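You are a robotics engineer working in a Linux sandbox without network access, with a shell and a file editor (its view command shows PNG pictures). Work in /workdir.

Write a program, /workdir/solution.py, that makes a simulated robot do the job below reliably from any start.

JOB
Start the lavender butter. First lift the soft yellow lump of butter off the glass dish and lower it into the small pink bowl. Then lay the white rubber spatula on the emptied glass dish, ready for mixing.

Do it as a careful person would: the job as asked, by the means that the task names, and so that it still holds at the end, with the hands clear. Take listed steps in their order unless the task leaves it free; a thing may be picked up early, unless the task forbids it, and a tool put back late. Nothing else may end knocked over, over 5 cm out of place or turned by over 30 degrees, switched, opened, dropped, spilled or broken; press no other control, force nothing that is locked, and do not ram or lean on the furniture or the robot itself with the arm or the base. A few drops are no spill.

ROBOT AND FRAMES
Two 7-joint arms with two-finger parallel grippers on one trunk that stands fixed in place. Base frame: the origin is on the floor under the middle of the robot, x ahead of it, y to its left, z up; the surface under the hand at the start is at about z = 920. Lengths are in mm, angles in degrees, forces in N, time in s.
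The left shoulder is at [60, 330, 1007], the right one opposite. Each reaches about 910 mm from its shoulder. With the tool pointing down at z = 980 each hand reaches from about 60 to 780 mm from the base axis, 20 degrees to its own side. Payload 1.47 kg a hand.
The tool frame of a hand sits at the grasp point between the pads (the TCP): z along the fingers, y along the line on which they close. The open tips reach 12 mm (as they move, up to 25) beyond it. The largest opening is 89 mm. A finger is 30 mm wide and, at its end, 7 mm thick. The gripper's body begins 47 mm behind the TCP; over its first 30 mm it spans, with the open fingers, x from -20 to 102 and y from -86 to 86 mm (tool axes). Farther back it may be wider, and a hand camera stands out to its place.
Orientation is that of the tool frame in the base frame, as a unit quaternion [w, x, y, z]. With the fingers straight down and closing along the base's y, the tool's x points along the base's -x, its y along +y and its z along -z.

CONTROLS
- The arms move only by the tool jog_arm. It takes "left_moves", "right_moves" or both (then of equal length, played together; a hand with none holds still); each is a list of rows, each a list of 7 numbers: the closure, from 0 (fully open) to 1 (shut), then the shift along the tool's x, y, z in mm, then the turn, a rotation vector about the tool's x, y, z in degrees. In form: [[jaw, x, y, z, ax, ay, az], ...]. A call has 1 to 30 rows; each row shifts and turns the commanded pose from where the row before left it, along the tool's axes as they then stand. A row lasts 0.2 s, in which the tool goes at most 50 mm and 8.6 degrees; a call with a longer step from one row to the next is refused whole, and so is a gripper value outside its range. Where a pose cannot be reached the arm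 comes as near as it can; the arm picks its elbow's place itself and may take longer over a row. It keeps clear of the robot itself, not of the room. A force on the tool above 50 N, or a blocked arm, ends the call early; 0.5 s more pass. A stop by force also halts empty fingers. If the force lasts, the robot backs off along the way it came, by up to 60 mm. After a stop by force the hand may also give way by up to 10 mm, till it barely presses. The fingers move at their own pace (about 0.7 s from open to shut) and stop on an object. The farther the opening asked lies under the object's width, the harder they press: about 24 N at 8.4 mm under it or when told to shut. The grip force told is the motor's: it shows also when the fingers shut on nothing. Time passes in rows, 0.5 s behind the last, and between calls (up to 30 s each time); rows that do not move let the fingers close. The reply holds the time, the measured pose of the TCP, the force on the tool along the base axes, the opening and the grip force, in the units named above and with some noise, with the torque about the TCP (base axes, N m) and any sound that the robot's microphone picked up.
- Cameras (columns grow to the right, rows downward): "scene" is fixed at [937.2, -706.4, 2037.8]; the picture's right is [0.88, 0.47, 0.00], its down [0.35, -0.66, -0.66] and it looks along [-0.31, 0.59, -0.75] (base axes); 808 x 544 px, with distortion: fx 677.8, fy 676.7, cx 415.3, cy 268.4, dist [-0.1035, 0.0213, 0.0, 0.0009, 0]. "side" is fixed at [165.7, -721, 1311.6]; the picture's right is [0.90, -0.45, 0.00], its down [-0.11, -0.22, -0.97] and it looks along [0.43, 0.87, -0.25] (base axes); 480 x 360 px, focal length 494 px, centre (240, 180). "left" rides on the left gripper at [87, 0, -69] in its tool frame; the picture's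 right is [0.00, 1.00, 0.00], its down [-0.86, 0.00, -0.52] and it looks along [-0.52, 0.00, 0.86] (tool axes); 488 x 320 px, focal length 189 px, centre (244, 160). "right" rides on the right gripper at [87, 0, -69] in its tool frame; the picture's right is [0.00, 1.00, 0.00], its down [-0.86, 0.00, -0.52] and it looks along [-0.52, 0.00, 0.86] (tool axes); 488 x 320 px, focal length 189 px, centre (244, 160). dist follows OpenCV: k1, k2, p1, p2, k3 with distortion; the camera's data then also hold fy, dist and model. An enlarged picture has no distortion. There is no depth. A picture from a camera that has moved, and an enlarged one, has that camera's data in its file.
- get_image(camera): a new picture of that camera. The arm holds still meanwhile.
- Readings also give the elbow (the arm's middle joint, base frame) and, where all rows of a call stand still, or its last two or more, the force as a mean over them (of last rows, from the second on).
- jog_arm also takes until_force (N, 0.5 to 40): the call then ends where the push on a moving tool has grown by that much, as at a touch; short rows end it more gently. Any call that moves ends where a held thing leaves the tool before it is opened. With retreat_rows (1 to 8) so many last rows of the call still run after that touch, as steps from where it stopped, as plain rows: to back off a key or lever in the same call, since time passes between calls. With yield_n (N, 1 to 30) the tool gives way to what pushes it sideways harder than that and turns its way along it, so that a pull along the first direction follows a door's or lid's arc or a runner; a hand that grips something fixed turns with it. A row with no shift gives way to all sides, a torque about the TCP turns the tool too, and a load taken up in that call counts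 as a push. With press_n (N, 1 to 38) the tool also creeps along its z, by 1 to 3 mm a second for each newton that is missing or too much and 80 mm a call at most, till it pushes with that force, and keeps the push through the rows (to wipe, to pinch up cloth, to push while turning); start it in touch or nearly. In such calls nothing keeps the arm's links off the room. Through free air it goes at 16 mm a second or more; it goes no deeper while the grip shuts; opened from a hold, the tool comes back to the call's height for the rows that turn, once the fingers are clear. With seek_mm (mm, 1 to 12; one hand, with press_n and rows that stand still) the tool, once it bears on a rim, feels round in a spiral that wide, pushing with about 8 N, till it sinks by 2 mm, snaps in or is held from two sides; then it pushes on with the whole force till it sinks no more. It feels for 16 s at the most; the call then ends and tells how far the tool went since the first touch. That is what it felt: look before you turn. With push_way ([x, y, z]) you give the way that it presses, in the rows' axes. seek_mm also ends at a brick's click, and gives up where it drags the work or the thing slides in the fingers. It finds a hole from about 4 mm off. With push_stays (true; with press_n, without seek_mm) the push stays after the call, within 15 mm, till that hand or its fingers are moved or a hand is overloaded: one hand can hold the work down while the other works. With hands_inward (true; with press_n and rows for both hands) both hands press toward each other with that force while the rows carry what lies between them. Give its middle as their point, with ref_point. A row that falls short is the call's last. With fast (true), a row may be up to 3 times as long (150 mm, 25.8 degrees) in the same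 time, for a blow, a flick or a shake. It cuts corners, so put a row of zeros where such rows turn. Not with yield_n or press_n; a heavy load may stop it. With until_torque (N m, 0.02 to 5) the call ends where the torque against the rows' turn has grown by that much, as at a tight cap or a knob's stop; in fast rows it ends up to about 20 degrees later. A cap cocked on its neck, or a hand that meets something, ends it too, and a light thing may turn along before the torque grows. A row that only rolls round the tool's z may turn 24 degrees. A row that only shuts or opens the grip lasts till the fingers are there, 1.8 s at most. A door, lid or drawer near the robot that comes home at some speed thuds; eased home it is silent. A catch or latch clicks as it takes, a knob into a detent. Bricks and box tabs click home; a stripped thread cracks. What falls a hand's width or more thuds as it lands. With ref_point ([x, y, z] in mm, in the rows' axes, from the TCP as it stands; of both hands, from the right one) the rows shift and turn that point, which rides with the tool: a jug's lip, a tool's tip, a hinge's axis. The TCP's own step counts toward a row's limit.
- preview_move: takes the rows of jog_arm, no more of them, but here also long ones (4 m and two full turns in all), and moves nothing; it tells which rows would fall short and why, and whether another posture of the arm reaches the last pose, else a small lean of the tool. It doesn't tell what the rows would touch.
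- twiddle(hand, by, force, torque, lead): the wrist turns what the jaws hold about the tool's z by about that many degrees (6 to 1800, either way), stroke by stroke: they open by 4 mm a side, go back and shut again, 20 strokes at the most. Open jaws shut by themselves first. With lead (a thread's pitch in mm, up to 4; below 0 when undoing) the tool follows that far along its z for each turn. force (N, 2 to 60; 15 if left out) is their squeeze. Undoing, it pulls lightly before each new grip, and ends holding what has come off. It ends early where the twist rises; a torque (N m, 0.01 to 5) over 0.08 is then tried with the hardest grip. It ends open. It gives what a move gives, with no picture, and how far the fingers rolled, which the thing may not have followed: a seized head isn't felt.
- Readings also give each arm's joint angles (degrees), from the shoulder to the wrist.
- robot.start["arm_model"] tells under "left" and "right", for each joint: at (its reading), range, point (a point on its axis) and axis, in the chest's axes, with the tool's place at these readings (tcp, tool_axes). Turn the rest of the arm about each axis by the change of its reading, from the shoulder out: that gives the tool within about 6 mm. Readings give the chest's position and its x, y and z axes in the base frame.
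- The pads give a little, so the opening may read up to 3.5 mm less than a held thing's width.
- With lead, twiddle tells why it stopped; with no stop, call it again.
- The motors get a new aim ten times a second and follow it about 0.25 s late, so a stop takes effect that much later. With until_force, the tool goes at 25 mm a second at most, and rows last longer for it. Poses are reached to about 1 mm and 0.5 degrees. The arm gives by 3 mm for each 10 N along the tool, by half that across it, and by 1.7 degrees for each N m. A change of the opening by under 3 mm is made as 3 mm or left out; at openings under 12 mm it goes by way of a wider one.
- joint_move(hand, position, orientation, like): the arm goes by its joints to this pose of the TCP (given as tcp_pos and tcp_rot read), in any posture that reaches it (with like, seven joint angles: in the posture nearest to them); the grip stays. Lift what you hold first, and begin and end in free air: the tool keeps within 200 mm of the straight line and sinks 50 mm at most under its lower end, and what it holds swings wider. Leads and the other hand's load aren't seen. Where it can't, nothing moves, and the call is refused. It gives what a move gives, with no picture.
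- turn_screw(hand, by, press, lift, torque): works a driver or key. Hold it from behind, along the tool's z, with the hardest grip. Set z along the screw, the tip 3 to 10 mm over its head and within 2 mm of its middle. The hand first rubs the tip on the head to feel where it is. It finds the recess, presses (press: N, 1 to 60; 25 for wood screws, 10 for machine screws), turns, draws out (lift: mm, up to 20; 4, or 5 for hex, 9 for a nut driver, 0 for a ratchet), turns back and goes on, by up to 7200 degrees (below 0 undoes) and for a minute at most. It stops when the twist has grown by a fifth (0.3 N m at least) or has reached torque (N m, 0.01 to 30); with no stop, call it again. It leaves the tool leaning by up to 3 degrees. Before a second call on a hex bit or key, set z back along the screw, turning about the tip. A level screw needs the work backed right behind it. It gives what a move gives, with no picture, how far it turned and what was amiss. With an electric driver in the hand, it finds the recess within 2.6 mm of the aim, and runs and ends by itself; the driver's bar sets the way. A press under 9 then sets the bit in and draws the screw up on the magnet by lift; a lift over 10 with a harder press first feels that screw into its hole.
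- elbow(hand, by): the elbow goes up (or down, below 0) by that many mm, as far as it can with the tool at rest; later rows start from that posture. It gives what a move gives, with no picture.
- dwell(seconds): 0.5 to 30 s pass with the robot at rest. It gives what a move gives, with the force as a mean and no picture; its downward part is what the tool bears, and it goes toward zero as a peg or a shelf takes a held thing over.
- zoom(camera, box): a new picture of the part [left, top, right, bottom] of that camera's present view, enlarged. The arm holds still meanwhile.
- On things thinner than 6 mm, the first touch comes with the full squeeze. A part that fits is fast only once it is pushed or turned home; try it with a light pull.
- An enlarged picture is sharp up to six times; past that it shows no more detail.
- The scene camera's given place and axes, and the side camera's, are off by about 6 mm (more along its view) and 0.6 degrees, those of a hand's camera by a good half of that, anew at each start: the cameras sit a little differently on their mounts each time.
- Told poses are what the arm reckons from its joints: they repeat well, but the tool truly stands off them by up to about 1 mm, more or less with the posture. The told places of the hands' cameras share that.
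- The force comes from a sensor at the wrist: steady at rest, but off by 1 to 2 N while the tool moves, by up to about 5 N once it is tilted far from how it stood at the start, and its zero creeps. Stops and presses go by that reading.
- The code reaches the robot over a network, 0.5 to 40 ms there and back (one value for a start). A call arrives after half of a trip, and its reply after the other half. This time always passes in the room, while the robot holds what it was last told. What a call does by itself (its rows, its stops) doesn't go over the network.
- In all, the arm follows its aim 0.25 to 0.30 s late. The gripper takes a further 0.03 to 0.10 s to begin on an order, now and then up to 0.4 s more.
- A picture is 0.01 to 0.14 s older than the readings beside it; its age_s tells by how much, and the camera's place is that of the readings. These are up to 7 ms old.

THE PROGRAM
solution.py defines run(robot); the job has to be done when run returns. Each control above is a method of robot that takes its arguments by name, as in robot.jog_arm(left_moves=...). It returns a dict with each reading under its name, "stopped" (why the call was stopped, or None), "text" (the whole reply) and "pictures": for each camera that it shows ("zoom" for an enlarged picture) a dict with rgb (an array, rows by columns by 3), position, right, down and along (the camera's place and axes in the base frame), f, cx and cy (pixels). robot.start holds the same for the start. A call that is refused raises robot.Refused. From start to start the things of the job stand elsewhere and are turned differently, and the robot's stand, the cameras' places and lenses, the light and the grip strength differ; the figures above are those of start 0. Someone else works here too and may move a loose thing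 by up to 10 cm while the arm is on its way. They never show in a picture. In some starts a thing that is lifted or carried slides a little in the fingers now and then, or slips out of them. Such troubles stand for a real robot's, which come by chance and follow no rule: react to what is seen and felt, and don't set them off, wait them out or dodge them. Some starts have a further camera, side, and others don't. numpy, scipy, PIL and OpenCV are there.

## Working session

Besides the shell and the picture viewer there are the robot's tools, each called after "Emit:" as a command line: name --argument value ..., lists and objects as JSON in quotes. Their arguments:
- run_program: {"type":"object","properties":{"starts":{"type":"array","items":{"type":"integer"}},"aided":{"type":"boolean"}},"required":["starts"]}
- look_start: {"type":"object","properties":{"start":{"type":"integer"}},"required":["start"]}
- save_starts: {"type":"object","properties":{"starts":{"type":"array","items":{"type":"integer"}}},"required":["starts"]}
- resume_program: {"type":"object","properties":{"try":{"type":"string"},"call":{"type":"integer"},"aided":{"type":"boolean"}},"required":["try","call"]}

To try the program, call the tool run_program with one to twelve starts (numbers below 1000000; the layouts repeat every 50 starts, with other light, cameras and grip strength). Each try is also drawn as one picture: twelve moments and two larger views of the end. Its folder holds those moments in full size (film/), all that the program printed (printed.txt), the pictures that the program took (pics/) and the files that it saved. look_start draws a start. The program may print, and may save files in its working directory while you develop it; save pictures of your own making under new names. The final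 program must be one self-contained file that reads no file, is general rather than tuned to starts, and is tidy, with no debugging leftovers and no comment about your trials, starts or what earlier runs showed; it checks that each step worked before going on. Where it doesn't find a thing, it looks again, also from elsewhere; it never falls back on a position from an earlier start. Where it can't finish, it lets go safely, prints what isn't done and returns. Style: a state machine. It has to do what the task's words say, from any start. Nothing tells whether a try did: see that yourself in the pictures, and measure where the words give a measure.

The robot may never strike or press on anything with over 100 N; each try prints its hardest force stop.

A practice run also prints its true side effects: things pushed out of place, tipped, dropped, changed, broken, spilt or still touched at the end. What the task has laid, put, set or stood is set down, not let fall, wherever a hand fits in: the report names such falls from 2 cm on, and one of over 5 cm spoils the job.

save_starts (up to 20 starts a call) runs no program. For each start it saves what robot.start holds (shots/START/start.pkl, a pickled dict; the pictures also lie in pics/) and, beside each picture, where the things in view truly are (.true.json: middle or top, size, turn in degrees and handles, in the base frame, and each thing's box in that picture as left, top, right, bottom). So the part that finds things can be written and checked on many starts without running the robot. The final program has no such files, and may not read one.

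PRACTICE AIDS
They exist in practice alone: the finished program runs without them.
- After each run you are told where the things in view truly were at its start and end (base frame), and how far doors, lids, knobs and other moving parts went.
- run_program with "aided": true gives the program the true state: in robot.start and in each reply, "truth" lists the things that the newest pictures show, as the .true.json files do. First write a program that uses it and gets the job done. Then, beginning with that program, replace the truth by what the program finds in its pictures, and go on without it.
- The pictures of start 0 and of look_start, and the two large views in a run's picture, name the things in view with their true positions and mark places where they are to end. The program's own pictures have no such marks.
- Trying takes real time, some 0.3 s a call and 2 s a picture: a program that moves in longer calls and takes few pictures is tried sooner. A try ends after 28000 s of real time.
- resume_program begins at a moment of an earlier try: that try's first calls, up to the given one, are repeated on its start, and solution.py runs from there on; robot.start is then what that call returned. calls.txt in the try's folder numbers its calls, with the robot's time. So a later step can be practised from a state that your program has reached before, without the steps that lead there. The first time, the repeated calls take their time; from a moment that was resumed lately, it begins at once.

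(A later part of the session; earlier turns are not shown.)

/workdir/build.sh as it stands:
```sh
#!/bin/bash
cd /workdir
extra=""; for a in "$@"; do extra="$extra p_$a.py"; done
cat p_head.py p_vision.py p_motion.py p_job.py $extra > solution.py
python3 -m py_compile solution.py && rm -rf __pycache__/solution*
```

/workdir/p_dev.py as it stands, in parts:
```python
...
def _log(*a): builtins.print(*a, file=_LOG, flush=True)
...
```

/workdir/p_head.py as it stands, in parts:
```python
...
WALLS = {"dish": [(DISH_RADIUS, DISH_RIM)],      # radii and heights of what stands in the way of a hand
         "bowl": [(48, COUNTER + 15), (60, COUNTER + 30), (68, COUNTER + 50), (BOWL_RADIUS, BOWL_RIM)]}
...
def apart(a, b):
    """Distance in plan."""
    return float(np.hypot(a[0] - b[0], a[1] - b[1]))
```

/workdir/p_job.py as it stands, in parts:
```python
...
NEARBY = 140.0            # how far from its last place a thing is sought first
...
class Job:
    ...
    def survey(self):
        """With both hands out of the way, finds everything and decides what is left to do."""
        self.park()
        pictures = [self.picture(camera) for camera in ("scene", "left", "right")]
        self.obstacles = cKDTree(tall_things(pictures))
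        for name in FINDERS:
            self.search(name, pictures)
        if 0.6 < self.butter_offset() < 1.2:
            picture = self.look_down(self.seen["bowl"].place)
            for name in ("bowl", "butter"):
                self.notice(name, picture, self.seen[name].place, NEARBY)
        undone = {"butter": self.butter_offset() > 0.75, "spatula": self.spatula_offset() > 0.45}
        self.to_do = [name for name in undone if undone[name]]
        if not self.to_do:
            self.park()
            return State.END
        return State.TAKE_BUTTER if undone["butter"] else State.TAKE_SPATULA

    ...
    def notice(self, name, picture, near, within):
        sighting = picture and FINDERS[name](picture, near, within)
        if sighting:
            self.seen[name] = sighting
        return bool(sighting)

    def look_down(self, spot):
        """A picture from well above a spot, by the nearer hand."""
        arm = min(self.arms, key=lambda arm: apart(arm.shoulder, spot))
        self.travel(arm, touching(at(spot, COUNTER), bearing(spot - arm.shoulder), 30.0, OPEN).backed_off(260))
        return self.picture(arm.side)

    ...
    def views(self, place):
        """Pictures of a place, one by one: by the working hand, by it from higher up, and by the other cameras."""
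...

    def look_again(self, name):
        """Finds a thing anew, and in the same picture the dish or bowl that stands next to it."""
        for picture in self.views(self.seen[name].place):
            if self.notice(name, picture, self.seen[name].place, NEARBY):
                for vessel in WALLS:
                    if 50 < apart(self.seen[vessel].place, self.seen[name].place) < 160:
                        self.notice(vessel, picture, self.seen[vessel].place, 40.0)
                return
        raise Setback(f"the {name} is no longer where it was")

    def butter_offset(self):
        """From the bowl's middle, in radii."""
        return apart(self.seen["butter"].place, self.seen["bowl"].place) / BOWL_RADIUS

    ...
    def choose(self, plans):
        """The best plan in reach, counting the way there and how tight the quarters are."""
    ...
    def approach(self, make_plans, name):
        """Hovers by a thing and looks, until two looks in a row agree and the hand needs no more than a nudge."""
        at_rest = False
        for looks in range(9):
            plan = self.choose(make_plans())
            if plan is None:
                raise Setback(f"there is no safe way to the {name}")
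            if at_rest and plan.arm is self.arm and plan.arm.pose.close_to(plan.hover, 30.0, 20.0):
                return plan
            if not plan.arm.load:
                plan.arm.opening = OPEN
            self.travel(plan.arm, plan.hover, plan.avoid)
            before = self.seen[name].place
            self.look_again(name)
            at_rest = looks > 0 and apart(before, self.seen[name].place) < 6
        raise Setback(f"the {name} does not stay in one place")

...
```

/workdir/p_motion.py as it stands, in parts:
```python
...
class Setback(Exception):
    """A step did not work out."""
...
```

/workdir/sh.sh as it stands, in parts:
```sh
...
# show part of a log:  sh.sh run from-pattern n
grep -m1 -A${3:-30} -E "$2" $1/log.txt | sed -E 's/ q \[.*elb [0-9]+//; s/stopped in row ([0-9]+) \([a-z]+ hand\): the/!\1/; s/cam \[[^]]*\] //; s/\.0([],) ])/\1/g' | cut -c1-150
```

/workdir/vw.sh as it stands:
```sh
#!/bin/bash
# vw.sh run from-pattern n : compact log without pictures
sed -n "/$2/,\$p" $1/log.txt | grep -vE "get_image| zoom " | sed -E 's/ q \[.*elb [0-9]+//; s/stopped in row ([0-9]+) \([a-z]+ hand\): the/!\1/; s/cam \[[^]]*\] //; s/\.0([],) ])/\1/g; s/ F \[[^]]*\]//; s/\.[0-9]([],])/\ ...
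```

```bash
cd /workdir && python3 - <<'E'
def sub(s,a,b):
    assert s.count(a)==1,(s.count(a),a)
    return s.replace(a,b)
s=open('p_job.py').read()
s=sub(s,'''            picture = self.look_down(self.seen["bowl"].place)
            for name in ("bowl", "butter"):
                self.notice(name, picture, self.seen[name].place, NEARBY)
''','''            self.notice_closely("butter", self.look_down(self.seen["butter"].place))
''')
a=s.index('    def look_again'); b=s.index('    def butter_offset')
s=s[:a]+'''    def look_again(self, name):
        if not any(self.notice_closely(name, picture) for picture in self.views(self.seen[name].place)):
            raise Setback(f"the {name} is no longer where it was")

'''+s[b:]
s=sub(s,'''    def look_down(self, spot):''','''    def notice_closely(self, name, picture):
        """Finds a thing near its last place, and in the same picture the dish or bowl that stands next to it."""
        if not self.notice(name, picture, self.seen[name].place, NEARBY):
            return False
        for vessel in WALLS:
            if 30 < apart(self.seen[vessel].place, self.seen[name].place) < 160:
                self.notice(vessel, picture, self.seen[vessel].place, 40.0)
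        return True

    def look_down(self, spot):''')
s=sub(s,'''            plan = self.choose(make_plans())
            if plan is None:
                raise''','''            plan = self.choose(make_plans())
            if plan is None and not self.arm.load:
                self.notice_closely(name, self.look_down(self.seen[name].place))
                plan, at_rest = self.choose(make_plans()), False
            if plan is None:
                raise''')
open('p_job.py','w').write(s)
E
cat > p_hook.py <<'E'

# ---- development only: first stroke by one of the narrow hooks; butter skipped
_all_hooks, _all_grips = SPATULA_HOOKS, SPATULA_GRIPS
_k = int(np.random.default_rng().integers(1, 5))
SPATULA_HOOKS, SPATULA_GRIPS = [_all_hooks[_k]], []
_draw = Job.draw_nearer
def _draw_once(self, plan):
    global SPATULA_HOOKS, SPATULA_GRIPS
    _log("DROP hook", SPATULA_HOOKS[0]); SPATULA_HOOKS, SPATULA_GRIPS = _all_hooks, _all_grips
    _draw(self, plan)
Job.draw_nearer = _draw_once
Job.butter_offset = lambda self: 0.0
E
./build.sh dev hook
```

```text
(no output)
```

Emit:
run_program --starts '[62,51,54,64,58,112]' --aided true

```text
start 62: the program ran to its end; ended at 92 s after 49 calls; force stops 0; side effects: none; picture: runs/017_start62/film.png
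truly, at the start (base frame, mm): butter lump middle [486.0, -76.0, 938.0]; pink bowl top [411.0, 197.0, 927.0], turned 177.0 degrees; rubber spatula middle [867.0, -120.0, 928.0], turned -84.0 degrees; glass dish middle [485.0, -74.0, 935.0], turned 76.0 degrees; small bowl middle [411.0, 197.0, 957.0], turned 177.0 degrees; teaspoon middle [375.0, 17.0, 928.0], turned -83.0 degrees; corn cob middle [478.0, 448.0, 1077.0], turned -90.0 degrees; jar cap middle [575.0, -259.0, 1032.0], turned 117.0 degrees; chicken drumstick middle [629.0, 396.0, 1066.0]; corn cob middle [554.0, 476.0, 1076.0], turned 90.0 degrees; lavender sprig middle [473.0, -262.0, 924.0], turned -176.0 degrees; lavender jar middle [575.0, -259.0, 976.0], turned 117.0 degrees
truly, at the end (base frame, mm): butter lump middle [500.0, -93.0, 938.0]; pink bowl top [411.0, 197.0, 927.0], turned 177.0 degrees; rubber spatula middle [485.0, -71.0, 953.0], turned -149.0 degrees; glass dish middle [485.0, -74.0, 935.0], turned 76.0 degrees; corn cob middle [478.0, 448.0, 1077.0], turned -90.0 degrees; corn cob middle [554.0, 476.0, 1076.0], turned 90.0 degrees; grill plate middle [592.0, 478.0, 1048.0], turned 90.0 degrees; chicken drumstick middle [629.0, 396.0, 1066.0]; chicken thigh middle [653.0, 568.0, 1066.0]; jar cap middle [575.0, -259.0, 1032.0], turned 117.0 degrees; dish towel middle [499.0, -354.0, 938.0], its own corners [[574.0, -317.0, 934.0], [573.0, -388.0, 927.0], [592.0, -387.0, 939.0], [604.0, -340.0, 926.0]], 20% lying open; electric grill middle [592.0, 478.0, 980.0], turned 90.0 degrees; chicken drumstick middle [709.0, 502.0, 1066.0]; chicken thigh middle [702.0, 391.0, 1065.0]; lavender sprig middle [473.0, -262.0, 924.0], turned -176.0 degrees; small bowl middle [411.0, 197.0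, 957.0], turned 177.0 degrees

start 51: the program ran to its end; ended at 89 s after 48 calls; force stops 0; side effects: none; picture: runs/017_start51/film.png
truly, at the start (base frame, mm): butter lump middle [436.0, -26.0, 938.0]; pink bowl top [452.0, 223.0, 927.0], turned -99.0 degrees; rubber spatula middle [824.0, 145.0, 928.0], turned -90.0 degrees; glass dish middle [435.0, -24.0, 935.0], turned 76.0 degrees; jar cap middle [525.0, -209.0, 1032.0], turned 117.0 degrees; small bowl middle [452.0, 223.0, 957.0], turned -99.0 degrees; teaspoon middle [325.0, 67.0, 928.0], turned -83.0 degrees; lavender sprig middle [423.0, -212.0, 924.0], turned -176.0 degrees; lavender jar middle [525.0, -209.0, 976.0], turned 117.0 degrees; corn cob middle [428.0, 498.0, 1077.0], turned -90.0 degrees; chicken drumstick middle [579.0, 446.0, 1066.0]; dish towel middle [449.0, -304.0, 938.0], its own corners [[524.0, -267.0, 934.0], [523.0, -338.0, 927.0], [542.0, -337.0, 939.0], [554.0, -290.0, 926.0]], 20% lying open; corn cob middle [504.0, 526.0, 1076.0], turned 90.0 degrees; chicken thigh middle [652.0, 441.0, 1065.0]
truly, at the end (base frame, mm): butter lump middle [422.0, -40.0, 938.0]; pink bowl top [452.0, 223.0, 927.0], turned -99.0 degrees; rubber spatula middle [431.0, -15.0, 953.0], turned -41.0 degrees; glass dish middle [435.0, -24.0, 935.0], turned 76.0 degrees; corn cob middle [428.0, 498.0, 1077.0], turned -90.0 degrees; corn cob middle [504.0, 526.0, 1076.0], turned 90.0 degrees; grill plate middle [542.0, 528.0, 1048.0], turned 90.0 degrees; chicken drumstick middle [579.0, 446.0, 1066.0]; chicken thigh middle [603.0, 618.0, 1066.0]; chicken thigh middle [652.0, 441.0, 1065.0]; electric grill middle [542.0, 528.0, 980.0], turned 90.0 degrees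; chicken drumstick middle [659.0, 552.0, 1066.0]; dish towel middle [449.0, -304.0, 938.0], its own corners [[524.0, -267.0, 934.0], [523.0, -338.0, 927.0], [542.0, -337.0, 939.0], [554.0, -290.0, 926.0]], 20% lying open; jar cap middle [525.0, -209.0, 1032.0], turned 117.0 degrees; large mug middle [626.0, -360.0, 982.0], turned -54.0 degrees; small bowl middle [452.0, 223.0, 957.0], turned -99.0 degrees
truly, parts that move: grill dial turns from 0 (shut) to 230 (open) degrees: 0 at the start, 0 to 0 on the way, 0 at the end

start 54: the program ran to its end; ended at 86 s after 48 calls; force stops 0; side effects: none; picture: runs/017_start54/film.png
truly, at the start (base frame, mm): butter lump middle [486.0, -76.0, 938.0]; pink bowl top [513.0, 175.0, 927.0], turned -17.0 degrees; rubber spatula middle [827.0, -149.0, 928.0], turned 75.0 degrees; glass dish middle [485.0, -74.0, 935.0], turned 76.0 degrees; jar cap middle [575.0, -259.0, 1032.0], turned 117.0 degrees; teaspoon middle [375.0, 17.0, 928.0], turned -83.0 degrees; lavender sprig middle [473.0, -262.0, 924.0], turned -176.0 degrees; lavender jar middle [575.0, -259.0, 976.0], turned 117.0 degrees; small bowl middle [513.0, 175.0, 957.0], turned -17.0 degrees; dish towel middle [499.0, -354.0, 938.0], its own corners [[574.0, -317.0, 934.0], [573.0, -388.0, 927.0], [592.0, -387.0, 939.0], [604.0, -339.0, 926.0]], 20% lying open; corn cob middle [478.0, 448.0, 1077.0], turned -90.0 degrees
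truly, at the end (base frame, mm): butter lump middle [490.0, -87.0, 938.0]; rubber spatula middle [477.0, -68.0, 953.0], turned 30.0 degrees; glass dish middle [485.0, -74.0, 935.0], turned 76.0 degrees; corn cob middle [478.0, 448.0, 1077.0], turned -90.0 degrees; corn cob middle [554.0, 476.0, 1076.0], turned 90.0 degrees; grill plate middle [592.0, 478.0, 1048.0], turned 90.0 degrees; chicken drumstick middle [629.0, 397.0, 1066.0]; chicken thigh middle [652.0, 568.0, 1066.0]; jar cap middle [575.0, -259.0, 1032.0], turned 117.0 degrees; dish towel middle [499.0, -354.0, 938.0], its own corners [[574.0, -317.0, 934.0], [573.0, -388.0, 927.0], [592.0, -387.0, 939.0], [604.0, -339.0, 926.0]], 20% lying open; electric grill middle [592.0, 478.0, 980.0], turned 90.0 degrees; chicken drumstick middle [709.0, 502.0, 1066.0]; chicken thigh middle [702.0, 391.0, 1065.0]; lavender sprig middle [473.0, -262.0, 924.0], turned -176.0 degrees; lavender jar middle [575.0, -259.0, 976.0], turned 117.0 degrees; large mug middle [676.0, -410.0, 982.0], turned -54.0 degrees

start 64: the program ran to its end; ended at 240 s after 123 calls; force stops 0; side effects: none; picture: runs/017_start64/film.png
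truly, at the start (base frame, mm): butter lump middle [486.0, -76.0, 938.0]; pink bowl top [512.0, 178.0, 927.0], turned 160.0 degrees; rubber spatula middle [863.0, 42.0, 928.0], turned 110.0 degrees; glass dish middle [485.0, -74.0, 935.0], turned 76.0 degrees; teaspoon middle [375.0, 17.0, 928.0], turned -83.0 degrees; jar cap middle [575.0, -259.0, 1032.0], turned 117.0 degrees; lavender sprig middle [473.0, -262.0, 924.0], turned -176.0 degrees; lavender jar middle [575.0, -259.0, 976.0], turned 117.0 degrees; corn cob middle [478.0, 448.0, 1077.0], turned -90.0 degrees; small bowl middle [512.0, 178.0, 957.0], turned 160.0 degrees; dish towel middle [499.0, -354.0, 938.0], its own corners [[574.0, -317.0, 934.0], [573.0, -388.0, 927.0], [592.0, -387.0, 939.0], [604.0, -340.0, 926.0]], 20% lying open; corn cob middle [554.0, 476.0, 1076.0], turned 90.0 degrees; chicken drumstick middle [629.0, 396.0, 1066.0]; grill plate middle [592.0, 478.0, 1048.0], turned 90.0 degrees
truly, at the end (base frame, mm): butter lump middle [486.0, -76.0, 938.0]; pink bowl top [512.0, 178.0, 927.0], turned 160.0 degrees; rubber spatula middle [863.0, 42.0, 928.0], turned 110.0 degrees; glass dish middle [485.0, -74.0, 935.0], turned 76.0 degrees; corn cob middle [478.0, 448.0, 1077.0], turned -90.0 degrees; corn cob middle [554.0, 476.0, 1076.0], turned 90.0 degrees; grill plate middle [592.0, 478.0, 1048.0], turned 90.0 degrees; chicken drumstick middle [629.0, 396.0, 1066.0]; chicken thigh middle [653.0, 568.0, 1066.0]; jar cap middle [575.0, -259.0, 1032.0], turned 117.0 degrees; dish towel middle [499.0, -354.0, 938.0], its own corners [[574.0, -317.0, 934.0], [573.0, -388.0, 927.0], [592.0, -387.0, 939.0], [604.0, -340.0, 926.0]], 20% lying open; electric grill middle [592.0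, 478.0, 980.0], turned 90.0 degrees; chicken drumstick middle [709.0, 502.0, 1066.0]; chicken thigh middle [702.0, 391.0, 1065.0]; lavender sprig middle [473.0, -262.0, 924.0], turned -176.0 degrees; lavender jar middle [575.0, -259.0, 976.0], turned 117.0 degrees
TAKE_SPATULA: there is no safe way to the spatula
TAKE_SPATULA: there is no safe way to the spatula
TAKE_SPATULA: there is no safe way to the spatula
TAKE_SPATULA: there is no safe way to the spatula
TAKE_SPATULA: there is no safe way to the spatula
TAKE_SPATULA: there is no safe way to the spatula
TAKE_SPATULA: there is no safe way to the spatula
TAKE_SPATULA: there is no safe way to the spatula
TAKE_SPATULA: there is no safe way to the spatula
TAKE_SPATULA: there is no safe way to the spatula
TAKE_SPATULA: there is no safe way to the spatula
TAKE_SPATULA: there is no safe way to the spatula
TAKE_SPATULA: there is no safe way to the spatula
TAKE_SPATULA: there is no safe way to the spatula
TAKE_SPATULA: there is no safe way to the spatula
Not done: the spatula is not on the dish.

start 58: the program ran to its end; ended at 98 s after 50 calls; force stops 0; side effects: none; picture: runs/017_start58/film.png
truly, at the start (base frame, mm): butter lump middle [515.0, -99.0, 938.0]; pink bowl top [520.0, 154.0, 927.0], turned -167.0 degrees; rubber spatula middle [804.0, 46.0, 928.0], turned 97.0 degrees; glass dish middle [514.0, -97.0, 935.0], turned 90.0 degrees; teaspoon middle [375.0, 17.0, 928.0], turned -83.0 degrees; jar cap middle [575.0, -259.0, 1032.0], turned 117.0 degrees; lavender sprig middle [473.0, -262.0, 924.0], turned -176.0 degrees; small bowl middle [520.0, 154.0, 957.0], turned -167.0 degrees; corn cob middle [478.0, 448.0, 1077.0], turned -90.0 degrees; lavender jar middle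 [575.0, -259.0, 976.0], turned 117.0 degrees
truly, at the end (base frame, mm): butter lump middle [527.0, -124.0, 938.0]; rubber spatula middle [507.0, -100.0, 953.0], turned 30.0 degrees; glass dish middle [514.0, -97.0, 935.0], turned 90.0 degrees; corn cob middle [478.0, 448.0, 1077.0], turned -90.0 degrees; corn cob middle [554.0, 476.0, 1076.0], turned 90.0 degrees; grill plate middle [592.0, 478.0, 1048.0], turned 90.0 degrees; chicken drumstick middle [629.0, 397.0, 1066.0]; chicken thigh middle [652.0, 568.0, 1066.0]; jar cap middle [575.0, -259.0, 1032.0], turned 117.0 degrees; dish towel middle [499.0, -354.0, 938.0], its own corners [[574.0, -317.0, 934.0], [573.0, -388.0, 927.0], [592.0, -387.0, 939.0], [604.0, -339.0, 926.0]], 20% lying open; electric grill middle [592.0, 478.0, 980.0], turned 90.0 degrees; chicken drumstick middle [709.0, 502.0, 1066.0]; chicken thigh middle [702.0, 391.0, 1065.0]; lavender sprig middle [473.0, -262.0, 924.0], turned -176.0 degrees; lavender jar middle [575.0, -259.0, 976.0], turned 117.0 degrees; large mug middle [676.0, -410.0, 982.0], turned -54.0 degrees
truly, parts that move: grill dial turns from 0 (shut) to 230 (open) degrees: 0 at the start, 0 to 0 on the way, 0 at the end

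start 112: the program ran to its end; ended at 97 s after 54 calls; force stops 0; side effects: none; picture: runs/017_start112/film.png
truly, at the start (base frame, mm): butter lump middle [486.0, -76.0, 938.0]; pink bowl top [411.0, 197.0, 927.0], turned 177.0 degrees; rubber spatula middle [867.0, -120.0, 928.0], turned -84.0 degrees; glass dish middle [485.0, -74.0, 935.0], turned 76.0 degrees; small bowl middle [411.0, 197.0, 957.0], turned 177.0 degrees; teaspoon middle [375.0, 17.0, 928.0], turned -83.0 degrees; corn cob middle [478.0, 448.0, 1077.0], turned -90.0 degrees; jar cap middle [575.0, -259.0, 1032.0], turned 117.0 degrees; corn cob middle [554.0, 476.0, 1076.0], turned 90.0 degrees; chicken drumstick middle [629.0, 397.0, 1066.0]; lavender sprig middle [473.0, -262.0, 924.0], turned -176.0 degrees; lavender jar middle [575.0, -259.0, 976.0], turned 117.0 degrees; grill plate middle [592.0, 478.0, 1048.0], turned 90.0 degrees; chicken thigh middle [702.0, 391.0, 1065.0]; dish towel middle [499.0, -354.0, 938.0], its own corners [[574.0, -317.0, 934.0], [573.0, -388.0, 927.0], [592.0, -387.0, 939.0], [604.0, -339.0, 926.0]], 20% lying open
truly, at the end (base frame, mm): butter lump middle [494.0, -87.0, 938.0]; pink bowl top [411.0, 197.0, 927.0], turned 177.0 degrees; rubber spatula middle [480.0, -68.0, 953.0], turned -147.0 degrees; glass dish middle [485.0, -74.0, 935.0], turned 76.0 degrees; corn cob middle [478.0, 448.0, 1077.0], turned -90.0 degrees; corn cob middle [554.0, 476.0, 1076.0], turned 90.0 degrees; grill plate middle [592.0, 478.0, 1048.0], turned 90.0 degrees; chicken drumstick middle [629.0, 397.0, 1066.0]; chicken thigh middle [652.0, 568.0, 1066.0]; jar cap middle [575.0, -259.0, 1032.0], turned 117.0 degrees; dish towel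 middle [499.0, -354.0, 938.0], its own corners [[574.0, -317.0, 934.0], [573.0, -388.0, 927.0], [592.0, -387.0, 939.0], [604.0, -339.0, 926.0]], 20% lying open; electric grill middle [592.0, 478.0, 980.0], turned 90.0 degrees; chicken drumstick middle [709.0, 502.0, 1066.0]; chicken thigh middle [702.0, 391.0, 1065.0]; lavender sprig middle [473.0, -262.0, 924.0], turned -176.0 degrees; small bowl middle [411.0, 197.0, 957.0], turned 177.0 degrees
```

```bash
cd /workdir && for s in 62 51 54 58 112; do echo == $s; grep -E "DROP|felt|TRUE rub|plan" runs/017_start$s/log.txt | sed -E 's/\.0([],) ])/\1/g' | awk '{if($1=="plan"){last=$0} else {if(last!="")print last; last=""; print}}' | cut -c1-120 | head -9; done; grep -E "find spat|plan" runs/017_start64/log.txt | head -4
```

```text
== 62
   TRUE rubber spatula [867, -120, 928] -84 1 [922, 934]
   plan right [905, -208, 951] -18 55 open 24 along 0 DRAW110 cost 11.8 0 room 35 35 top 999 stretch 624 cpu 0.1
   felt None -1.5 pitch 55
DROP hook (80, 24, 42, 7)
   TRUE rubber spatula [914, -139, 927] 180 2 [918, 935]
   plan right [891, -138, 950] -1 50 open 50 along 12  cost 2.5 0 room 35 35 top 999 stretch 621 cpu 0.2
   felt None -1.6 pitch 50
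   TRUE rubber spatula [913, -139, 975] 179 2 [966, 983]
   plan right [479, -76, 979] 30 50 open 35 along 0  cost 1.2 0 room 35 35 top 1007 stretch 263 cpu 0.0
== 51
   TRUE rubber spatula [824, 145, 928] -90 1 [922, 934]
   plan left [846, 190, 952] 0 45 open 24 along 0 DRAW110 cost 8.3 0 room 35 35 top 1005 stretch 576 cpu 0.1
   felt None 1.4 pitch 45
DROP hook (-45, 24, 28, 6)
   TRUE rubber spatula [758, 134, 928] -51 1 [922, 934]
   plan left [773, 124, 950] -39 30 open 56 along 12  cost 2.5 0 room 35 35 top 1018 stretch 576 cpu 0.6
   felt None 1.2 pitch 30
   TRUE rubber spatula [758, 136, 928] -40 2 [922, 934]
   TRUE rubber spatula [758, 135, 976] -40 2 [970, 981]
== 54
   TRUE rubber spatula [827, -149, 928] 75 1 [922, 934]
   plan right [836, -233, 953] -14 25 open 24 along 0 DRAW110 cost 8.3 0 room 35 35 top 1022 stretch 632 cpu 0.0
   TRUE rubber spatula [831, -83, 928] 78 1 [922, 934]
   felt None 1.1 pitch 25
DROP hook (-90, 24, 28, 7)
   plan right [829, -67, 949] 54 40 open 62 along 12  cost 4 0.7 room 35 24 top 1007 stretch 630 cpu 0.2
   felt None 0.9 pitch 40
   TRUE rubber spatula [820, -78, 928] 55 2 [922, 934]
   TRUE rubber spatula [816, -79, 975] 55 2 [969, 980]
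== 58
   TRUE rubber spatula [804, 46, 928] 97 1 [922, 934]
   plan left [832, 139, 953] 19 35 open 24 along 0 DRAW109 cost 9.8 0.3 room 35 28 top 1014 stretch 624 cpu 0.1
   TRUE rubber spatula [722, 88, 928] 112 1 [922, 934]
   felt None 0.2 pitch 35
DROP hook (80, 24, 42, 7)
   plan left [717, 101, 949] -56 15 open 56 along 12  cost 1.8 0.1 room 35 30 top 1021 stretch 594 cpu 0.2
   felt None 0.3 pitch 15
   TRUE rubber spatula [725, 89, 928] 124 1 [923, 934]
   TRUE rubber spatula [725, 89, 977] 124 4 [964, 989]
== 112
   TRUE rubber spatula [867, -120, 928] -84 1 [922, 934]
   plan right [892, -127, 952] 7 45 open 24 along 0 DRAW109 cost 7.3 0.6 room 35 25 top 1005 stretch 633 cpu 0.1
   felt None -1.6 pitch 45
DROP hook (10, 24, 28, 5)
   TRUE rubber spatula [780, -130, 928] -86 1 [922, 934]
   plan right [779, -136, 949] 71 30 open 62 along 12  cost 3.5 0 room 35 35 top 1015 stretch 625 cpu 0.3
   felt None -1.6 pitch 30
   TRUE rubber spatula [782, -130, 928] -108 2 [922, 934]
   TRUE rubber spatula [779, -131, 975] -108 2 [969, 981]
   find spatula cam [769.0, 548.0, 1747.0] 400.0 ([862.5, 32.5, 929.0], 110.0, 0.96)
   find spatula cam [785.0, 62.0, 1268.0] 140.0 ([865.0, 41.2, 929.0], 110.0, 0.98)
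   find spatula cam [769.0, 548.0, 1747.0] 140.0 ([862.5, 32.5, 929.0], 110.0, 0.96)
   find spatula cam [784.0, 62.0, 1268.0] 140.0 ([865.0, 41.2, 929.0], 110.0, 0.98)
```

```bash
cd /workdir && ./build.sh dev near
```

```text
(no output)
```

Emit:
run_program --starts '[52,66,53,58,68,71]' --aided true

```text
start 52: the program ran to its end; ended at 227 s after 143 calls; force stops 0; side effects: none; picture: runs/018_start52/film.png
truly, at the start (base frame, mm): butter lump middle [486.0, -76.0, 938.0]; pink bowl top [518.0, 165.0, 927.0], turned -68.0 degrees; rubber spatula middle [784.0, 125.0, 928.0], turned -146.0 degrees; glass dish middle [485.0, -74.0, 935.0], turned 76.0 degrees; small bowl middle [518.0, 165.0, 957.0], turned -68.0 degrees; teaspoon middle [375.0, 17.0, 928.0], turned -83.0 degrees; corn cob middle [478.0, 448.0, 1077.0], turned -90.0 degrees; chicken drumstick middle [629.0, 397.0, 1066.0]; corn cob middle [554.0, 476.0, 1076.0], turned 90.0 degrees; jar cap middle [575.0, -259.0, 1032.0], turned 117.0 degrees; lavender sprig middle [473.0, -262.0, 924.0], turned -176.0 degrees; grill plate middle [592.0, 478.0, 1048.0], turned 90.0 degrees; chicken thigh middle [702.0, 391.0, 1065.0]
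truly, at the end (base frame, mm): butter lump middle [537.0, 168.0, 949.0]; pink bowl top [518.0, 165.0, 927.0], turned -68.0 degrees; rubber spatula middle [485.0, -73.0, 953.0], turned 160.0 degrees; glass dish middle [485.0, -74.0, 935.0], turned 76.0 degrees; corn cob middle [478.0, 448.0, 1077.0], turned -90.0 degrees; corn cob middle [554.0, 476.0, 1076.0], turned 90.0 degrees; grill plate middle [592.0, 478.0, 1048.0], turned 90.0 degrees; chicken drumstick middle [629.0, 397.0, 1066.0]; chicken thigh middle [652.0, 568.0, 1066.0]; jar cap middle [575.0, -259.0, 1032.0], turned 117.0 degrees; dish towel middle [499.0, -354.0, 938.0], its own corners [[574.0, -317.0, 934.0], [573.0, -388.0, 927.0], [592.0, -387.0, 939.0], [604.0, -339.0, 926.0]], 20% lying open; electric grill middle [592.0, 478.0, 980.0], turned 90.0 degrees; chicken drumstick middle [709.0, 502.0, 1066.0]; chicken thigh middle [702.0, 391.0, 1065.0]; lavender sprig middle [473.0, -262.0, 924.0], turned -176.0 degrees; lavender jar middle [575.0, -259.0, 976.0], turned 117.0 degrees
LOWER_BUTTER: the butter slipped out of the fingers
LAY_SPATULA: the spatula slipped out of the fingers

start 66: the program ran to its end; ended at 434 s after 222 calls; force stops 0; side effects: butter dish was pushed out of place; picture: runs/018_start66/film.png
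truly, at the start (base frame, mm): butter lump middle [436.0, -26.0, 938.0]; pink bowl top [467.0, 192.0, 927.0], turned -88.0 degrees; rubber spatula middle [690.0, -40.0, 928.0], turned 98.0 degrees; glass dish middle [435.0, -24.0, 935.0], turned 76.0 degrees; jar cap middle [525.0, -209.0, 1032.0], turned 117.0 degrees; lavender jar middle [525.0, -209.0, 976.0], turned 117.0 degrees; lavender sprig middle [423.0, -212.0, 924.0], turned -176.0 degrees; small bowl middle [467.0, 192.0, 957.0], turned -88.0 degrees; dish towel middle [449.0, -304.0, 938.0], its own corners [[524.0, -267.0, 934.0], [523.0, -338.0, 927.0], [542.0, -337.0, 939.0], [554.0, -290.0, 926.0]], 20% lying open; teaspoon middle [325.0, 67.0, 928.0], turned -83.0 degrees; corn cob middle [428.0, 498.0, 1077.0], turned -90.0 degrees; chicken drumstick middle [579.0, 446.0, 1066.0]; lavender sprig middle [633.0, -275.0, 924.0], turned -170.0 degrees; large mug middle [626.0, -360.0, 982.0], turned -54.0 degrees; corn cob middle [504.0, 526.0, 1076.0], turned 90.0 degrees; chicken thigh middle [652.0, 441.0, 1065.0]
truly, at the end (base frame, mm): butter lump middle [451.0, 198.0, 945.0]; pink bowl top [467.0, 192.0, 927.0], turned -88.0 degrees; rubber spatula middle [365.0, -28.0, 956.0], turned 69.0 degrees; glass dish middle [363.0, -31.0, 938.0], turned 88.0 degrees; corn cob middle [428.0, 498.0, 1077.0], turned -90.0 degrees; corn cob middle [504.0, 526.0, 1076.0], turned 90.0 degrees; grill plate middle [542.0, 528.0, 1048.0], turned 90.0 degrees; chicken drumstick middle [579.0, 446.0, 1066.0]; chicken thigh middle [603.0, 618.0, 1066.0]; chicken thigh middle [652.0, 441.0, 1065.0]; electric grill middle [542.0, 528.0, 980.0], turned 90.0 degrees; chicken drumstick middle [659.0, 552.0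, 1066.0]; dish towel middle [449.0, -304.0, 938.0], its own corners [[524.0, -267.0, 934.0], [523.0, -338.0, 927.0], [542.0, -337.0, 939.0], [554.0, -290.0, 926.0]], 20% lying open; jar cap middle [525.0, -209.0, 1032.0], turned 117.0 degrees; large mug middle [626.0, -360.0, 982.0], turned -54.0 degrees; lavender jar middle [525.0, -209.0, 976.0], turned 117.0 degrees
LOWER_BUTTER: the butter slipped out of the fingers
TAKE_SPATULA: the spatula slipped out of the fingers
LAY_SPATULA: the spatula slipped out of the fingers
TAKE_SPATULA: the fingers closed on no spatula
LAY_SPATULA: the spatula slipped out of the fingers

start 53: the program ran to its end; ended at 209 s after 140 calls; force stops 0; side effects: butter dish was pushed out of place; picture: runs/018_start53/film.png
truly, at the start (base frame, mm): butter lump middle [536.0, -26.0, 938.0]; pink bowl top [514.0, 244.0, 927.0], turned -12.0 degrees; rubber spatula middle [798.0, 1.0, 928.0], turned 143.0 degrees; glass dish middle [535.0, -24.0, 935.0], turned 76.0 degrees; teaspoon middle [425.0, 67.0, 928.0], turned -83.0 degrees; jar cap middle [625.0, -209.0, 1032.0], turned 117.0 degrees; lavender sprig middle [523.0, -212.0, 924.0], turned -176.0 degrees; lavender jar middle [625.0, -209.0, 976.0], turned 117.0 degrees; dish towel middle [549.0, -304.0, 938.0], its own corners [[624.0, -267.0, 934.0], [623.0, -338.0, 927.0], [642.0, -337.0, 939.0], [654.0, -289.0, 926.0]], 20% lying open; small bowl middle [514.0, 244.0, 957.0], turned -12.0 degrees
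truly, at the end (base frame, mm): butter lump middle [520.0, 245.0, 947.0]; pink bowl top [514.0, 244.0, 927.0], turned -12.0 degrees; rubber spatula middle [457.0, -143.0, 953.0], turned -160.0 degrees; glass dish middle [459.0, -142.0, 935.0], turned 114.0 degrees; corn cob middle [528.0, 498.0, 1077.0], turned -90.0 degrees; corn cob middle [604.0, 526.0, 1076.0], turned 90.0 degrees; grill plate middle [642.0, 528.0, 1048.0], turned 90.0 degrees; chicken drumstick middle [679.0, 447.0, 1066.0]; dish towel middle [549.0, -304.0, 938.0], its own corners [[624.0, -267.0, 934.0], [623.0, -338.0, 927.0], [642.0, -337.0, 939.0], [654.0, -289.0, 926.0]], 20% lying open; chicken thigh middle [702.0, 618.0, 1066.0]; small bowl middle [514.0, 244.0, 957.0], turned -12.0 degrees; electric grill middle [642.0, 528.0, 980.0], turned 90.0 degrees; chicken thigh middle [752.0, 441.0, 1065.0]; jar cap middle [625.0, -209.0, 1032.0], turned 117.0 degrees; chicken drumstick middle [759.0, 553.0, 1066.0]
LOWER_BUTTER: the butter slipped out of the fingers
LAY_SPATULA: the spatula slipped out of the fingers

start 58: the program ran to its end; ended at 284 s after 172 calls; force stops 0; side effects: none; picture: runs/018_start58/film.png
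truly, at the start (base frame, mm): butter lump middle [515.0, -99.0, 938.0]; pink bowl top [520.0, 154.0, 927.0], turned -167.0 degrees; rubber spatula middle [804.0, 46.0, 928.0], turned 97.0 degrees; glass dish middle [514.0, -97.0, 935.0], turned 90.0 degrees; teaspoon middle [375.0, 17.0, 928.0], turned -83.0 degrees; jar cap middle [575.0, -259.0, 1032.0], turned 117.0 degrees; lavender sprig middle [473.0, -262.0, 924.0], turned -176.0 degrees; small bowl middle [520.0, 154.0, 957.0], turned -167.0 degrees; corn cob middle [478.0, 448.0, 1077.0], turned -90.0 degrees; lavender jar middle [575.0, -259.0, 976.0], turned 117.0 degrees
truly, at the end (base frame, mm): butter lump middle [535.0, 151.0, 952.0]; rubber spatula middle [523.0, -98.0, 954.0], turned 38.0 degrees; glass dish middle [515.0, -97.0, 935.0], turned 89.0 degrees; corn cob middle [478.0, 448.0, 1077.0], turned -90.0 degrees; corn cob middle [554.0, 476.0, 1076.0], turned 90.0 degrees; grill plate middle [592.0, 478.0, 1048.0], turned 90.0 degrees; chicken drumstick middle [629.0, 397.0, 1066.0]; chicken thigh middle [652.0, 568.0, 1066.0]; jar cap middle [573.0, -259.0, 1032.0], turned 115.0 degrees; dish towel middle [499.0, -354.0, 938.0], its own corners [[574.0, -317.0, 934.0], [573.0, -388.0, 927.0], [592.0, -387.0, 939.0], [604.0, -339.0, 926.0]], 20% lying open; electric grill middle [592.0, 478.0, 980.0], turned 90.0 degrees; chicken drumstick middle [709.0, 502.0, 1066.0]; chicken thigh middle [702.0, 391.0, 1065.0]; lavender sprig middle [473.0, -262.0, 924.0], turned -176.0 degrees; lavender jar middle [573.0, -259.0, 976.0], turned 115.0 degrees; large mug middle [676.0, -410.0, 982.0], turned -54.0 degrees
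LOWER_BUTTER: the butter slipped out of the fingers
LAY_SPATULA: the spatula slipped out of the fingers
LAY_SPATULA: the spatula slipped out of the fingers

start 68: the program ran to its end; ended at 264 s after 151 calls; force stops 0; side effects: none; picture: runs/018_start68/film.png
truly, at the start (base frame, mm): butter lump middle [536.0, -26.0, 938.0]; pink bowl top [573.0, 242.0, 927.0], turned 175.0 degrees; rubber spatula middle [741.0, -65.0, 928.0], turned -94.0 degrees; glass dish middle [535.0, -24.0, 935.0], turned 76.0 degrees; teaspoon middle [425.0, 67.0, 928.0], turned -83.0 degrees; jar cap middle [625.0, -209.0, 1032.0], turned 117.0 degrees; lavender sprig middle [523.0, -212.0, 924.0], turned -176.0 degrees
truly, at the end (base frame, mm): butter lump middle [601.0, 250.0, 955.0]; rubber spatula middle [536.0, -29.0, 953.0], turned -150.0 degrees; glass dish middle [535.0, -24.0, 935.0], turned 76.0 degrees; corn cob middle [529.0, 500.0, 1077.0], turned -89.0 degrees; corn cob middle [604.0, 529.0, 1076.0], turned 90.0 degrees; grill plate middle [642.0, 530.0, 1048.0], turned 90.0 degrees; chicken drumstick middle [678.0, 450.0, 1066.0]; dish towel middle [549.0, -304.0, 938.0], its own corners [[624.0, -267.0, 934.0], [623.0, -338.0, 927.0], [642.0, -337.0, 939.0], [654.0, -290.0, 926.0]], 20% lying open; chicken thigh middle [702.0, 619.0, 1066.0]; electric grill middle [642.0, 528.0, 980.0], turned 90.0 degrees; chicken thigh middle [750.0, 441.0, 1065.0]; jar cap middle [625.0, -209.0, 1032.0], turned 117.0 degrees; small bowl middle [573.0, 242.0, 957.0], turned 175.0 degrees; chicken drumstick middle [759.0, 556.0, 1066.0]
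LOWER_BUTTER: the butter slipped out of the fingers
LAY_SPATULA: the spatula slipped out of the fingers

start 71: the program ran to its end; ended at 248 s after 138 calls; force stops 0; side effects: none; picture: runs/018_start71/film.png
truly, at the start (base frame, mm): butter lump middle [486.0, -26.0, 938.0]; pink bowl top [534.0, 208.0, 927.0], turned 90.0 degrees; rubber spatula middle [660.0, -9.0, 928.0], turned 92.0 degrees; glass dish middle [485.0, -24.0, 935.0], turned 76.0 degrees; jar cap middle [575.0, -209.0, 1032.0], turned 117.0 degrees; lavender sprig middle [473.0, -212.0, 924.0], turned -176.0 degrees; lavender jar middle [575.0, -209.0, 976.0], turned 117.0 degrees; teaspoon middle [375.0, 67.0, 928.0], turned -83.0 degrees; dish towel middle [499.0, -304.0, 938.0], its own corners [[574.0, -267.0, 934.0], [573.0, -338.0, 927.0], [592.0, -337.0, 939.0], [604.0, -290.0, 926.0]], 20% lying open; small bowl middle [534.0, 208.0, 957.0], turned 90.0 degrees; corn cob middle [478.0, 498.0, 1077.0], turned -90.0 degrees; corn cob middle [554.0, 526.0, 1076.0], turned 90.0 degrees; chicken drumstick middle [629.0, 446.0, 1066.0]; large mug middle [676.0, -360.0, 982.0], turned -54.0 degrees; lavender sprig middle [683.0, -275.0, 924.0], turned -170.0 degrees
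truly, at the end (base frame, mm): butter lump middle [524.0, 197.0, 948.0]; rubber spatula middle [482.0, -26.0, 953.0], turned 90.0 degrees; glass dish middle [485.0, -25.0, 935.0], turned 77.0 degrees; corn cob middle [478.0, 498.0, 1077.0], turned -90.0 degrees; corn cob middle [554.0, 526.0, 1076.0], turned 90.0 degrees; grill plate middle [592.0, 528.0, 1048.0], turned 90.0 degrees; chicken drumstick middle [629.0, 446.0, 1066.0]; chicken thigh middle [653.0, 618.0, 1066.0]; electric grill middle [592.0, 528.0, 980.0], turned 90.0 degrees; chicken thigh middle [702.0, 441.0, 1065.0]; dish towel middle [499.0, -304.0, 938.0], its own corners [[574.0, -267.0, 934.0], [573.0, -338.0, 927.0], [592.0, -337.0, 939.0], [604.0, -290.0, 926.0]], 20% lying open; chicken drumstick middle [709.0, 552.0, 1066.0]; jar cap middle [575.0, -209.0, 1032.0], turned 117.0 degrees; large mug middle [676.0, -360.0, 982.0], turned -54.0 degrees; lavender sprig middle [473.0, -212.0, 924.0], turned -176.0 degrees; small bowl middle [534.0, 208.0, 957.0], turned 91.0 degrees
LOWER_BUTTER: the butter slipped out of the fingers
LAY_SPATULA: the spatula slipped out of the fingers
```

```bash
cd /workdir && ./vw.sh runs/018_start53 "DROP" 400 | grep -B9 -A3 "TRUE glass" | head -50; echo ======; ./vw.sh runs/018_start66 "DROP" 400 | grep -B9 -A3 "TRUE glass" | head -70
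```

```text
111 t175.8 jog r n1 f ask50 [657, -26, 1020] [-46, 10, -0] w 50 0.1 
112 t178.9 jog r n13 f4 ask50 [681, -28, 960] [-46, 10, 0] w 50 0 
113 t180.7 jog r n18 f2.5 ask50 [681, -27, 949] [-46, 10, 0] w 50 0.2 !6 force
   felt None 0.7 pitch 10
   find spatula 140 ([670, -14, 929], 134, 0.94)
115 t182.6 jog r n1 f ask50 [681, -27, 953] [-46, 10, 0] w 50 0 
116 t183.8 jog r n1 f ask0 [681, -27, 952] [-46, 10, -0] w 11.6 28.3 
117 t185.3 jog r n5 f ask0 [670, -31, 1000] [-46, 10, -0] w 11.6 27.9 
   TRUE rubber spatula [658, -17, 974] 134 3 [965, 984]
   TRUE glass dish [530, -27, 946] 78 12 [904, 988]
   plan right [545, -18, 978] 30 10 open 35 along 0  cost 0.8 0 room 35 35 top 1006 stretch 501 cpu 0.1
118 t188.6 jog r n13 f ask0 [544, -17, 1007] [29, 9, 0] w 11.6 28 
   TRUE rubber spatula [528, -27, 982] -150 3 [973, 991]
   TRUE glass dish [460, -165, 949] 121 15 [902, 997]
   find dish 140 None
120 t190.2 jog r n5 f ask0 [543, -17, 1078] [29, 9, 0] w 11.6 28 
   TRUE rubber spatula [528, -26, 1053] -150 3 [1044, 1061]
   TRUE glass dish [460, -141, 938] 114 3 [918, 958]
122 t191.7 jog r n5 f ask0 [544, -17, 1006] [29, 10, 0] w 11.6 28.3 
   TRUE rubber spatula [528, -27, 981] -150 3 [971, 990]
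   TRUE glass dish [459, -142, 935] 114 0 [920, 951]
   find dish 140 ([461, -146, 922], 0, 0.69)
   plan right [476, -141, 978] 20 10 open 35 along 0  cost 0.4 0 room 35 35 top 1006 stretch 394 cpu 0.0
123 t193.9 jog r n8 f ask0 [476, -141, 1006] [20, 9, 0] w 11.6 28.1 
======
   find spatula 140 ([530, -36, 929], 93, 0.84)
   find dish 40 ([439, -28, 922], 0, 0.77)
163 t345.4 jog r n1 f ask50 [529, -25, 1020] [-87, 0, -0] w 50 0.2 
164 t348.8 jog r n13 f4 ask50 [529, -23, 963] [-86, -0, 0] w 50 0 !13 forc
165 t349.8 jog r n20 f2.5 ask50 [529, -23, 963] [-86, -0, 0] w 50 0.2 !3 force
166 t350.9 jog r n19 f2.5 ask50 [529, -23, 963] [-86, -0, 0] w 50 0.5 !3 force
   felt None 16.7 pitch 0
167 t351.7 jog r n1 f ask50 [529, -23, 966] [-86, -0, 0] w 50 0 
168 t352.9 jog r n1 f ask0 [529, -22, 968] [-86, -0, 0] w 15.7 20.6 
   TRUE glass dish [452, -27, 935] 79 0 [920, 951]
169 t354.6 jog r n6 f ask0 [552, -25, 1014] [-86, -0, 0] w 9.1 20.9 
   TRUE rubber spatula [534, -30, 924] 96 1 [918, 930]
   TRUE glass dish [480, -31, 953] 80 19 [903, 1002]
   plan right [437, -16, 976] -80 0 open 35 along 0  cost 0.3 0 room 35 35 top 1015 stretch 467 cpu 0.0
170 t356.8 jog r n7 f ask0 [436, -16, 1003] [-80, -0, -0] w 0 16.8 !7 held 
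   TRUE glass dish [362, -32, 939] 88 3 [916, 961]
171 t358 jog r n3 f ask0 [436, -16, 1003] [-80, -0, -0] w 0 17.2 
PRINT LAY_SPATULA: the spatula slipped out of the fingers
172 t359.2 jog r n3 f ask0 [436, -16, 1003] [-80, -0, -0] w 0 17.1 
```

```bash
cd /workdir && ./vw.sh runs/018_start58 "DROP" 400 | grep -B8 -A2 "TRUE jar" | head -24; echo =====; grep -E "plan|felt|PRINT|DROP" runs/018_start68/log.txt | sed -E 's/\.0([],) ])/\1/g' | cut -c1-120; grep -E "stopped|blocked" runs/018_start68/log.txt | grep -v " f[0-9]" | cut -c1-220
```

```text
=====
   plan left [529, -24, 944] 48 0 open 72 along 0  cost 1.3 0 room 35 35 top 1280 stretch 544 cpu 0.1
   plan left [539, -26, 944] 81 0 open 72 along 0  cost 0.2 0 room 35 35 top 1025 stretch 552 cpu 0.1
   plan left [538, -24, 944] 93 0 open 72 along 0  cost 0.1 0 room 35 35 top 1024 stretch 550 cpu 0.1
   felt None -1.3 pitch 0
   plan left [565, 245, 956] 135 0 open 55 along 0  cost 0.8 0.1 room 35 32 top 1054 stretch 478 cpu 0.1
DROP butter at 77
PRINT LOWER_BUTTER: the butter slipped out of the fingers
   plan left [615, 148, 938] 123 10 open 79.5 along 0  cost 6.1 1.6 room 34 19 top 1280 stretch 573 cpu 1.1
   plan left [624, 150, 941] 105 20 open 74.5 along 0  cost 3.4 1.5 room 26 23 top 1018 stretch 596 cpu 0.5
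   plan left [627, 153, 942] 102 20 open 72 along 0  cost 2 2.3 room 30 17 top 1018 stretch 593 cpu 0.3
   felt None 4.1 pitch 20
   plan left [576, 240, 956] 90 0 open 55 along 0  cost 0.4 0 room 35 35 top 1054 stretch 488 cpu 0.0
   plan left [576, 244, 956] 90 0 open 55 along 0  cost 0 0 room 35 35 top 1054 stretch 488 cpu 0.0
   plan left [574, 244, 956] 90 0 open 55 along 0  cost 0 0 room 35 35 top 1054 stretch 486 cpu 0.0
   felt butter 5.7 pitch 0
   plan right [727, -78, 950] 85 20 open 50 along 12  cost 3.3 0 room 35 35 top 1280 stretch 627 cpu 1.0
   plan right [741, -75, 951] 86 30 open 50 along 12  cost 1.6 0 room 35 35 top 1020 stretch 627 cpu 0.3
   plan right [742, -75, 951] 86 30 open 50 along 12  cost 1.5 0 room 35 35 top 1017 stretch 628 cpu 0.3
   felt None 0.1 pitch 30
   plan right [513, -29, 980] 30 30 open 35 along 0  cost 1.1 0 room 35 35 top 1008 stretch 386 cpu 0.0
DROP spatula at 125
PRINT LAY_SPATULA: the spatula slipped out of the fingers
   plan right [654, -38, 976] -112 0 open 32 along 12  cost 3.6 1.5 room 35 19 top 1280 stretch 624 cpu 1.6
   plan right [672, 30, 949] 68 10 open 50 along -80  cost 9.5 0.9 room 35 23 top 1050 stretch 626 cpu 13.7
   plan right [678, 38, 950] 68 15 open 50 along -80  cost 8.4 0.7 room 35 24 top 1027 stretch 617 cpu 6.4
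   plan right [678, 36, 950] 68 15 open 50 along -80  cost 8.4 0.8 room 35 24 top 1022 stretch 617 cpu 11.8
   felt None -0 pitch 15
   plan right [607, 16, 979] 30 15 open 35 along 0  cost 0.5 0 room 35 35 top 1007 stretch 545 cpu 0.0
   plan right [610, 15, 979] 30 15 open 35 along 0  cost 0 0 room 35 35 top 1007 stretch 546 cpu 0.0
   plan right [610, 15, 979] 30 15 open 35 along 0  cost 0 0 room 35 35 top 1007 stretch 546 cpu 0.0
   felt spatula -0.6 pitch 15
17 t32.6 jog l n3 f ask41 [537.5, -24.2, 949.8] [93.2, 0.2, -0.2] w 42.7 0.0 F [0.2, 0.1, 0.2] q [22, 26, 19, 86, -9, 69, 135] elb 1248 stopped in row 3 (left hand): the held t
53 t85.6 jog l n3 f ask41 [627.1, 152.6, 953.4] [102.0, 20.0, 0.2] w 41.3 0.1 F [0.1, 0.3, -0.1] q [17, 37, 11, 68, -22, 89, 131] elb 1212 stopped in row 3 (left hand): the held t
55 t88.3 jog l n3 f ask34 [627.1, 152.5, 953.7] [101.9, 20.0, 0.0] w 34.3 1.5 F [0.3, 0.4, -0.2] q [17, 37, 11, 68, -22, 89, 131] elb 1212 stopped in row 3 (left hand): the held t
```

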